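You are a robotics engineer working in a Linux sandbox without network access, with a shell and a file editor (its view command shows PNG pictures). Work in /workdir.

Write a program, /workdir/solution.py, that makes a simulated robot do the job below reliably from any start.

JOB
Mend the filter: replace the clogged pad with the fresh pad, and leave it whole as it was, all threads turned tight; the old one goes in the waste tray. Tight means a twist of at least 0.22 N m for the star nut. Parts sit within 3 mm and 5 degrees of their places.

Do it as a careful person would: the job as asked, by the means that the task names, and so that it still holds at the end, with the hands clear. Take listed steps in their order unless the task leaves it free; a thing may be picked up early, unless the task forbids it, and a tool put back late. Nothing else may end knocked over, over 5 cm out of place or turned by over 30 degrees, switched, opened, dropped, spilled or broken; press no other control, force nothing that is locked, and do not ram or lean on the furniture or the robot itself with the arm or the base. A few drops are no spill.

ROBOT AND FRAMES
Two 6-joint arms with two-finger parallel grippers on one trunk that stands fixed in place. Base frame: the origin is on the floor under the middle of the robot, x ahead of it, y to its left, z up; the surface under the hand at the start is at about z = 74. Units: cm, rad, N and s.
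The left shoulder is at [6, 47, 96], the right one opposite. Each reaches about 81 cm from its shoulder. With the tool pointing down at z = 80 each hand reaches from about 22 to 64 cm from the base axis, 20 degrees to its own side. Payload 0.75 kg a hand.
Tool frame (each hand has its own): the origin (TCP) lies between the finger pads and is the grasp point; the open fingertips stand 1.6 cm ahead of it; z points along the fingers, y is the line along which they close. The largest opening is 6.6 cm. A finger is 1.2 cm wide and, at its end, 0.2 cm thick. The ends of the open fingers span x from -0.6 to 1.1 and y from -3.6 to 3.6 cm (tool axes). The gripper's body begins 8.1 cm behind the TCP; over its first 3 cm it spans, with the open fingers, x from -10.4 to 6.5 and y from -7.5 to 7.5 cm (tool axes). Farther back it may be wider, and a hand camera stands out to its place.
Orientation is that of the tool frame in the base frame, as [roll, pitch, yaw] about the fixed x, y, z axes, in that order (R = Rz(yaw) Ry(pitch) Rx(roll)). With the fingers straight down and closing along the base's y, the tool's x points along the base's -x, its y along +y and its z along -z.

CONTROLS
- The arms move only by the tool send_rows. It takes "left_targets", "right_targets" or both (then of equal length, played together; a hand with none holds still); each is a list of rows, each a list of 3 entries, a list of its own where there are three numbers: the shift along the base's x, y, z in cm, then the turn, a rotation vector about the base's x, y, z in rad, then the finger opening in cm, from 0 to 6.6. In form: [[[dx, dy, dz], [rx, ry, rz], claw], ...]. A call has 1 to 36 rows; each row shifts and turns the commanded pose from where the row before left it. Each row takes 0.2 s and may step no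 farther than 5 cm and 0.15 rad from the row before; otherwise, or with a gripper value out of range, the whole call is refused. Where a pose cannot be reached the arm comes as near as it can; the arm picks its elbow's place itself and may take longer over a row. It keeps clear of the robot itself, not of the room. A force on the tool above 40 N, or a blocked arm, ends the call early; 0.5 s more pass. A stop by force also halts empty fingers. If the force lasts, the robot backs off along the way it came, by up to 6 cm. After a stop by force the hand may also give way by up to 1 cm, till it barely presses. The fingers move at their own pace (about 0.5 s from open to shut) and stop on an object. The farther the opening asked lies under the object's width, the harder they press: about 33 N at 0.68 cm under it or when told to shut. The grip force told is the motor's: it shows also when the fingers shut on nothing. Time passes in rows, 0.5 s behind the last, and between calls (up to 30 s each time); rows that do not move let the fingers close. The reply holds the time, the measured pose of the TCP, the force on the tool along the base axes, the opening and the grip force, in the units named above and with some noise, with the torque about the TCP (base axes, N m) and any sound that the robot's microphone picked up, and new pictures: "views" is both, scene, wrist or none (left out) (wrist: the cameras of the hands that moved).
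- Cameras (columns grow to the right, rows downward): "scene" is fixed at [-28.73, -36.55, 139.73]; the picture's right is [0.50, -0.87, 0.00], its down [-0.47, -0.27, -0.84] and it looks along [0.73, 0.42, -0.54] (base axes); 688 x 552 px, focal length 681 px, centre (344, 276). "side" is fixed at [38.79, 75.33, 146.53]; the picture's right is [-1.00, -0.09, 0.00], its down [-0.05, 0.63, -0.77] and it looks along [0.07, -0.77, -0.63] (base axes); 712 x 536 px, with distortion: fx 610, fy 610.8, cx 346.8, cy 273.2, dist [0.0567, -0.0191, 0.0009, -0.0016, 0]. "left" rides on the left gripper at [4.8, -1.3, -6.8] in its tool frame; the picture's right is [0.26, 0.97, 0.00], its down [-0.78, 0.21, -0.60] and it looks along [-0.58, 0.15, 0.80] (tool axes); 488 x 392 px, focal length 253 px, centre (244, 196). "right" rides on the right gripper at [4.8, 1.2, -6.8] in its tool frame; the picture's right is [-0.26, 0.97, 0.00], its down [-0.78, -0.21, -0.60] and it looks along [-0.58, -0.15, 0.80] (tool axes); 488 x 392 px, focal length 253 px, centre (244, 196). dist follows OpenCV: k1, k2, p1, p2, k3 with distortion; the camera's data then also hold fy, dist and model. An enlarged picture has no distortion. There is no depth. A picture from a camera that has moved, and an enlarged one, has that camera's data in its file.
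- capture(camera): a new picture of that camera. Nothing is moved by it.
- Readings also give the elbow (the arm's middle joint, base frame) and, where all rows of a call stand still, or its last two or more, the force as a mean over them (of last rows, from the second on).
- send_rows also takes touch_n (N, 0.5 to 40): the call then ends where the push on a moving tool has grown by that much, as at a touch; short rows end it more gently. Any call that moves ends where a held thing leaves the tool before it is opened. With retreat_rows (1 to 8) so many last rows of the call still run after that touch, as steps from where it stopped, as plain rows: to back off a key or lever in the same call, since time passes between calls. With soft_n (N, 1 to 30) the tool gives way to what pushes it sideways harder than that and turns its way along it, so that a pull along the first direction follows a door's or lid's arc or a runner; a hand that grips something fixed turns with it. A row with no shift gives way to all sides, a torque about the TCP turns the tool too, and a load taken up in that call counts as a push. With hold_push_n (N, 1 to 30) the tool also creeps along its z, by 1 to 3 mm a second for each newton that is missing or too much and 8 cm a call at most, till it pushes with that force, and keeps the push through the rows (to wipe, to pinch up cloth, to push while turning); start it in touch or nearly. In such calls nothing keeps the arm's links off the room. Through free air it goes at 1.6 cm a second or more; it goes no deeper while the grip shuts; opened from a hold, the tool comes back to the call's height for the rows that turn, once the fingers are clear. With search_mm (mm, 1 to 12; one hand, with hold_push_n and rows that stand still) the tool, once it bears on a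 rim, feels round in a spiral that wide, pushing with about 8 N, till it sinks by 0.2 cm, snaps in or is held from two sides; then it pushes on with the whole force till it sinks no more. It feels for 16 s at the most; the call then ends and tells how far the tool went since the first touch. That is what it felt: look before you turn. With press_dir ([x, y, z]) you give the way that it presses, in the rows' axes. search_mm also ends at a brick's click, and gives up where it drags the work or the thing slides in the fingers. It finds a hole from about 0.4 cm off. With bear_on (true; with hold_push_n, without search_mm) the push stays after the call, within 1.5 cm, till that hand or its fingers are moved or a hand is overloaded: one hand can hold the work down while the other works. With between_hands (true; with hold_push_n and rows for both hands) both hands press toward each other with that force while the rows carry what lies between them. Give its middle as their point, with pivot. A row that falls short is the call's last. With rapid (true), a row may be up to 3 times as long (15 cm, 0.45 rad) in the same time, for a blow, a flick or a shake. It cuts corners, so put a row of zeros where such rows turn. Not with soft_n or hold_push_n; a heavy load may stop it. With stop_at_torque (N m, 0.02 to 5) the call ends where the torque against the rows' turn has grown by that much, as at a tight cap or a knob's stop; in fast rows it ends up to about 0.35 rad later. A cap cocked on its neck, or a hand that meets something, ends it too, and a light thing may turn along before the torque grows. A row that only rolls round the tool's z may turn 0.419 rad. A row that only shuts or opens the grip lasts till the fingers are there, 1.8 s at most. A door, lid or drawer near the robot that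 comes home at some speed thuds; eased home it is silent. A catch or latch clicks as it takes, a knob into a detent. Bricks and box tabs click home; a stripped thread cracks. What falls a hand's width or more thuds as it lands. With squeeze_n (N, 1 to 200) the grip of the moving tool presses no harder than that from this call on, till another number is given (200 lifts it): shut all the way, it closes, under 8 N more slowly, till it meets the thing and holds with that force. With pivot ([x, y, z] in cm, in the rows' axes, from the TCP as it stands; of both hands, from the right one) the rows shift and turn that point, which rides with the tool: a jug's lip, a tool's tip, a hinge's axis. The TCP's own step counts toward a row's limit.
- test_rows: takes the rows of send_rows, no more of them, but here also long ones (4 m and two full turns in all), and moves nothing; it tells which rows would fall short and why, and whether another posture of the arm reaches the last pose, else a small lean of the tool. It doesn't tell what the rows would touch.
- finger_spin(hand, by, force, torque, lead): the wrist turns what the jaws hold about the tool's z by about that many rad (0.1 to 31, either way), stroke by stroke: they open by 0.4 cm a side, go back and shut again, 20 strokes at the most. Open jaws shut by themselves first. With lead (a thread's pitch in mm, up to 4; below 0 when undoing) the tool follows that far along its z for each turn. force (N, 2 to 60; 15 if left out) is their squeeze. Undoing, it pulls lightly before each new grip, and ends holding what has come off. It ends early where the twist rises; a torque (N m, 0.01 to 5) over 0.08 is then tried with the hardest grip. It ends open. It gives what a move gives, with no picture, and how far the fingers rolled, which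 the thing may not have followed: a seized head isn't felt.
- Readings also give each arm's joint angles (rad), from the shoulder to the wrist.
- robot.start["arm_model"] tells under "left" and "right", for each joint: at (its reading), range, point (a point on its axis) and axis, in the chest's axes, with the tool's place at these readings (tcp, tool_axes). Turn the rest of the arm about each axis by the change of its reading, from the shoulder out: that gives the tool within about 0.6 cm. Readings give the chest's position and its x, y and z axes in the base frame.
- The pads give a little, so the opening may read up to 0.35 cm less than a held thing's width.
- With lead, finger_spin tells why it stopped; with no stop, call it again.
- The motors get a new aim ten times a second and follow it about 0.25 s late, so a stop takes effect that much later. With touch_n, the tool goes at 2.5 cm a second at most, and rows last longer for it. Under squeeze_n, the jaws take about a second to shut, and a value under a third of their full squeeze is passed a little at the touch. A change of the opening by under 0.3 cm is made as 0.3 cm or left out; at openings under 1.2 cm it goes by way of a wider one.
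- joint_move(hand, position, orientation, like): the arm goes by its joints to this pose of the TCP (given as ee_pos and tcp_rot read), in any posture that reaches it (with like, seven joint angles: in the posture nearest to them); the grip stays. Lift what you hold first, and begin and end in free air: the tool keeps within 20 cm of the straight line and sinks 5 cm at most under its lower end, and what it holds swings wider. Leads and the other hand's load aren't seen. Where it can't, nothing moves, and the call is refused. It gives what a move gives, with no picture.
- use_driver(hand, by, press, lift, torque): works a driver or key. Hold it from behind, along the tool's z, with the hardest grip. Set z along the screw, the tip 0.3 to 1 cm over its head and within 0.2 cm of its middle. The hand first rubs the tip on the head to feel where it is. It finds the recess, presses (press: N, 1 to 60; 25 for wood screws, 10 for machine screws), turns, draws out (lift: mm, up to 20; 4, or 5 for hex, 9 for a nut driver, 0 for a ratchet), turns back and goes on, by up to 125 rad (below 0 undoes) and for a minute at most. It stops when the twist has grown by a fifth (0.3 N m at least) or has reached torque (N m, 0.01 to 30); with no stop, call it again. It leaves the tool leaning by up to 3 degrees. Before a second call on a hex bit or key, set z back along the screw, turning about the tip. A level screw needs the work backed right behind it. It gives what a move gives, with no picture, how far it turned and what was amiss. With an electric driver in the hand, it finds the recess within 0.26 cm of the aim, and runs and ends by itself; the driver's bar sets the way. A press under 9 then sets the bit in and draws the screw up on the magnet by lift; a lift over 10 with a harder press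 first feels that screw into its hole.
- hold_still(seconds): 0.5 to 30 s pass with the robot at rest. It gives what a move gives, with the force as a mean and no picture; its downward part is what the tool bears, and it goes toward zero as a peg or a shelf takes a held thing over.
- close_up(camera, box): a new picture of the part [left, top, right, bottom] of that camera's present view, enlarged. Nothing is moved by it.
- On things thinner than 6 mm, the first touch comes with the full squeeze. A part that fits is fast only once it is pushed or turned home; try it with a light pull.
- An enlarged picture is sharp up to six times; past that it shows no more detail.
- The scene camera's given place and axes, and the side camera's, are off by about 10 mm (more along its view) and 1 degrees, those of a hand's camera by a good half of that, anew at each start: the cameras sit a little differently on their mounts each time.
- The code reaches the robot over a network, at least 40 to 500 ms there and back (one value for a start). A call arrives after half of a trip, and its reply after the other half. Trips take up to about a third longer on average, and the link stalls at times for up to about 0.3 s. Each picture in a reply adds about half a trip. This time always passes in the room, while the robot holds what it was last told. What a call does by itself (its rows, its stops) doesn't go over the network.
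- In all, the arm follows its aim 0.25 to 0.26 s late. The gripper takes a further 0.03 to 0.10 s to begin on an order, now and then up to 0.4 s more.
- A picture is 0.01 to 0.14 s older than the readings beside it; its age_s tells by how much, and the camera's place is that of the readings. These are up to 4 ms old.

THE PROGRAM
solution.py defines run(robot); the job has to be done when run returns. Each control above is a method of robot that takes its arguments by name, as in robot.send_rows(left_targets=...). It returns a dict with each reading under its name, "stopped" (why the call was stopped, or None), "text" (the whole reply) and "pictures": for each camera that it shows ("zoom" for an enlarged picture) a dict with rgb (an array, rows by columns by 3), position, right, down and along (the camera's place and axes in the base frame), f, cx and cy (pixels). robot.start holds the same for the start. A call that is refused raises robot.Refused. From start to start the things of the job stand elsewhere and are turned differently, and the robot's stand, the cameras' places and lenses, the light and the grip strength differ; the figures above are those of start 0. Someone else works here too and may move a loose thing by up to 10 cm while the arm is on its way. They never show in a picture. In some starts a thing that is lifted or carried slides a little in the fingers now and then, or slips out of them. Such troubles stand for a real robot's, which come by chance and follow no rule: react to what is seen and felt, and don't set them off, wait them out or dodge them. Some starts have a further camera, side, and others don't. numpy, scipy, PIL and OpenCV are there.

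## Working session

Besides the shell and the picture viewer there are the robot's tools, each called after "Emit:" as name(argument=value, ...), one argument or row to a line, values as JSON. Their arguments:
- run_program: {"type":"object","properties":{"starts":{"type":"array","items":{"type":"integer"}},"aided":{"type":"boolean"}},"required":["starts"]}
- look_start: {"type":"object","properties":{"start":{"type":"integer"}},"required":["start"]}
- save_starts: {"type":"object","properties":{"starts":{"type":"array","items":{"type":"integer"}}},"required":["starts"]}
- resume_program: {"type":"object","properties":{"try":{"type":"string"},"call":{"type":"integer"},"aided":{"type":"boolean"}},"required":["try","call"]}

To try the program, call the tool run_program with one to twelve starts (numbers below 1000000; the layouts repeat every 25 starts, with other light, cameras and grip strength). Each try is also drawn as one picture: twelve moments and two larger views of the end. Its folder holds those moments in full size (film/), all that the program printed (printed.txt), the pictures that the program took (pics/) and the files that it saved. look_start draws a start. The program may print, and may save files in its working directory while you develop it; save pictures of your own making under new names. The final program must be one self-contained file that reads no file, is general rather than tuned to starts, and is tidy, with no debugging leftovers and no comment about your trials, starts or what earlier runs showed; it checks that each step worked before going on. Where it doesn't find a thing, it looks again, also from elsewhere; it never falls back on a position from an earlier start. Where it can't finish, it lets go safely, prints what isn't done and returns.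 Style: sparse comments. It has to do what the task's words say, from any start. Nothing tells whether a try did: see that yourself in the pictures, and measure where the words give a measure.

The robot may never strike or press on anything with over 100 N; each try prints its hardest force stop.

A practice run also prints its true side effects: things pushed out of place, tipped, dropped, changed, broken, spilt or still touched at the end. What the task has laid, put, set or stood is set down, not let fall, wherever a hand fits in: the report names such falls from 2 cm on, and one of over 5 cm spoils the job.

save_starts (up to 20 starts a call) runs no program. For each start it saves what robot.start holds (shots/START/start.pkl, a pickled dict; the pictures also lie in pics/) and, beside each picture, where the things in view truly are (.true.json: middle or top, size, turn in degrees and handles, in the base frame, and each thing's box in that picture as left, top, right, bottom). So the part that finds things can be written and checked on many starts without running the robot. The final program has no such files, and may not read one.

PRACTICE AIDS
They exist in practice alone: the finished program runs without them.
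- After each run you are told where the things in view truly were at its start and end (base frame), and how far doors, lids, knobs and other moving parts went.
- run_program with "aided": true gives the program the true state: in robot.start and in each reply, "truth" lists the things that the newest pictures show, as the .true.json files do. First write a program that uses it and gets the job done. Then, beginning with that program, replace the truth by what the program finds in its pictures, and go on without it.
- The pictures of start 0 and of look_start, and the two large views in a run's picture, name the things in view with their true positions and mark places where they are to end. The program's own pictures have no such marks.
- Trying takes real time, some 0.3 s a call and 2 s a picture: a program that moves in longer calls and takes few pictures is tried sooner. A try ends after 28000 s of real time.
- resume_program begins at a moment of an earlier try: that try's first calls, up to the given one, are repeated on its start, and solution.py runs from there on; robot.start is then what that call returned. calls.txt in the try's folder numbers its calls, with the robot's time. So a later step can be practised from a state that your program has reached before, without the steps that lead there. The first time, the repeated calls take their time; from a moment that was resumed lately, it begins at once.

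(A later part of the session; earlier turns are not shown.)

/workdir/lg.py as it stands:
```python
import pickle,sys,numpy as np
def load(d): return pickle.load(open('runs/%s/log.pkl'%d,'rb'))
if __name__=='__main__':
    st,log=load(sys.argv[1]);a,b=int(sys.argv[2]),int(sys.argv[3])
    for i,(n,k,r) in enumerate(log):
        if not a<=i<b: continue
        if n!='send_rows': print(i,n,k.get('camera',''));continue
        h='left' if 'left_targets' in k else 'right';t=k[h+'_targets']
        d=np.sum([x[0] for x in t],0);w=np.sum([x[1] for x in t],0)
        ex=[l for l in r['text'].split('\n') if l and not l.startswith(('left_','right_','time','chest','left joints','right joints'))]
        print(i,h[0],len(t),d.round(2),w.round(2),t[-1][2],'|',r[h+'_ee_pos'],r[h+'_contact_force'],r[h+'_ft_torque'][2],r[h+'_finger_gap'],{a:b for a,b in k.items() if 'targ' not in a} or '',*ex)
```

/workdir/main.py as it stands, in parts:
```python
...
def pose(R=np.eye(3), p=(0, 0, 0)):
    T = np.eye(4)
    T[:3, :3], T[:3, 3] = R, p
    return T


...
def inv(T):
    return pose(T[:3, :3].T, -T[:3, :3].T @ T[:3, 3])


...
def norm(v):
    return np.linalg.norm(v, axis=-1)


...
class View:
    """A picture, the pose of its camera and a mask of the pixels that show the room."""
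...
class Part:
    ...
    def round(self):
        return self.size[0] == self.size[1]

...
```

```bash
cd /workdir && cat > /tmp/f8.py <<'E'
import sys,glob,pickle,numpy as np;sys.path.insert(0,'/workdir')
from lg import load
from main import *
np.set_printoptions(precision=2,suppress=True,linewidth=200)
for d in sorted(glob.glob('runs/015_*')):
    st,log=load(d[5:]);X=[];Y=[];Z=[]
    def rd(r,h):return pose(Rotation.from_euler('xyz',r[h+'_tcp_rot']).as_matrix(),r[h+'_ee_pos'])
    M={h:inv(rd(st,h))@View(st['pictures'][h]).camera for h in('left','right')}
    for (n,k,r),(n2,k2,r2) in zip(log,log[1:]):
        if n!='send_rows':continue
        h='left' if 'left_targets' in k else 'right'
        if n2=='capture' and k2['camera']==h:
            p=r2['pictures'][h];T=pose(np.array([p['right'],p['down'],p['along']]).T,p['position'])@inv(M[h])
            X.append(norm(T[:3,3]-r[h+'_ee_pos']))
        if n2=='send_rows' and h+'_targets' in k2 and len(k2[h+'_targets'])==1:Y.append(r2['time']-r['time'])
        if n2=='send_rows' and h+'_targets' not in k2:Z.append(norm(np.array(r2[h+'_ee_pos'])-r[h+'_ee_pos']))
    print(d[14:],len(X),'move',np.percentile(X,(25,50,75,95)),'1row call',np.median(Y).round(2),'long',np.array(Z)[:8])
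print(log[6][2]["left joints allow a turn about the tool's z of"])
E
python3 /tmp/f8.py
```

```text
1 66 move [0.05 0.09 0.15 0.18] 1row call 0.8 long [0.05 0.09 0.06]
10 103 move [0.07 0.11 0.17 0.22] 1row call 1.2 long [0.12 0.13 0.14 0.06]
14 64 move [0.09 0.11 0.15 0.18] 1row call 1.1 long [0.07 0.08 0.12 0.09 0.07 0.09 0.04 0.07]
16 92 move [0.06 0.1  0.13 0.16] 1row call 0.8 long [0.13 0.11 0.16 0.12 0.11 0.14 0.14 0.12]
19 108 move [0.06 0.09 0.11 0.14] 1row call 0.8 long [0.04 0.12 0.1  0.09 0.14 0.1 ]
2 104 move [0.05 0.08 0.11 0.16] 1row call 0.8 long [0.07 0.1  0.09 0.1 ]
23 195 move [0.07 0.09 0.12 0.15] 1row call 1.0 long [0.06 0.08 0.06 0.23 0.13 0.09 0.1  0.15]
24 98 move [0.05 0.08 0.1  0.14] 1row call 0.8 long [0.08 0.06 0.13 0.09]
4 100 move [0.07 0.1  0.12 0.15] 1row call 1.0 long [0.06 0.06 0.12 0.1 ]
5 106 move [0.05 0.08 0.11 0.15] 1row call 0.8 long [0.06 0.06 0.07 0.06 0.14 0.09]
6 110 move [0.08 0.1  0.13 0.15] 1row call 0.8 long [0.09 0.09 0.14 0.13 0.13]
9 54 move [0.08 0.11 0.15 0.18] 1row call 0.8 long [0.07 0.11 0.11 0.09 0.12 0.11 0.14 0.08]
[2.967, -2.967]
```

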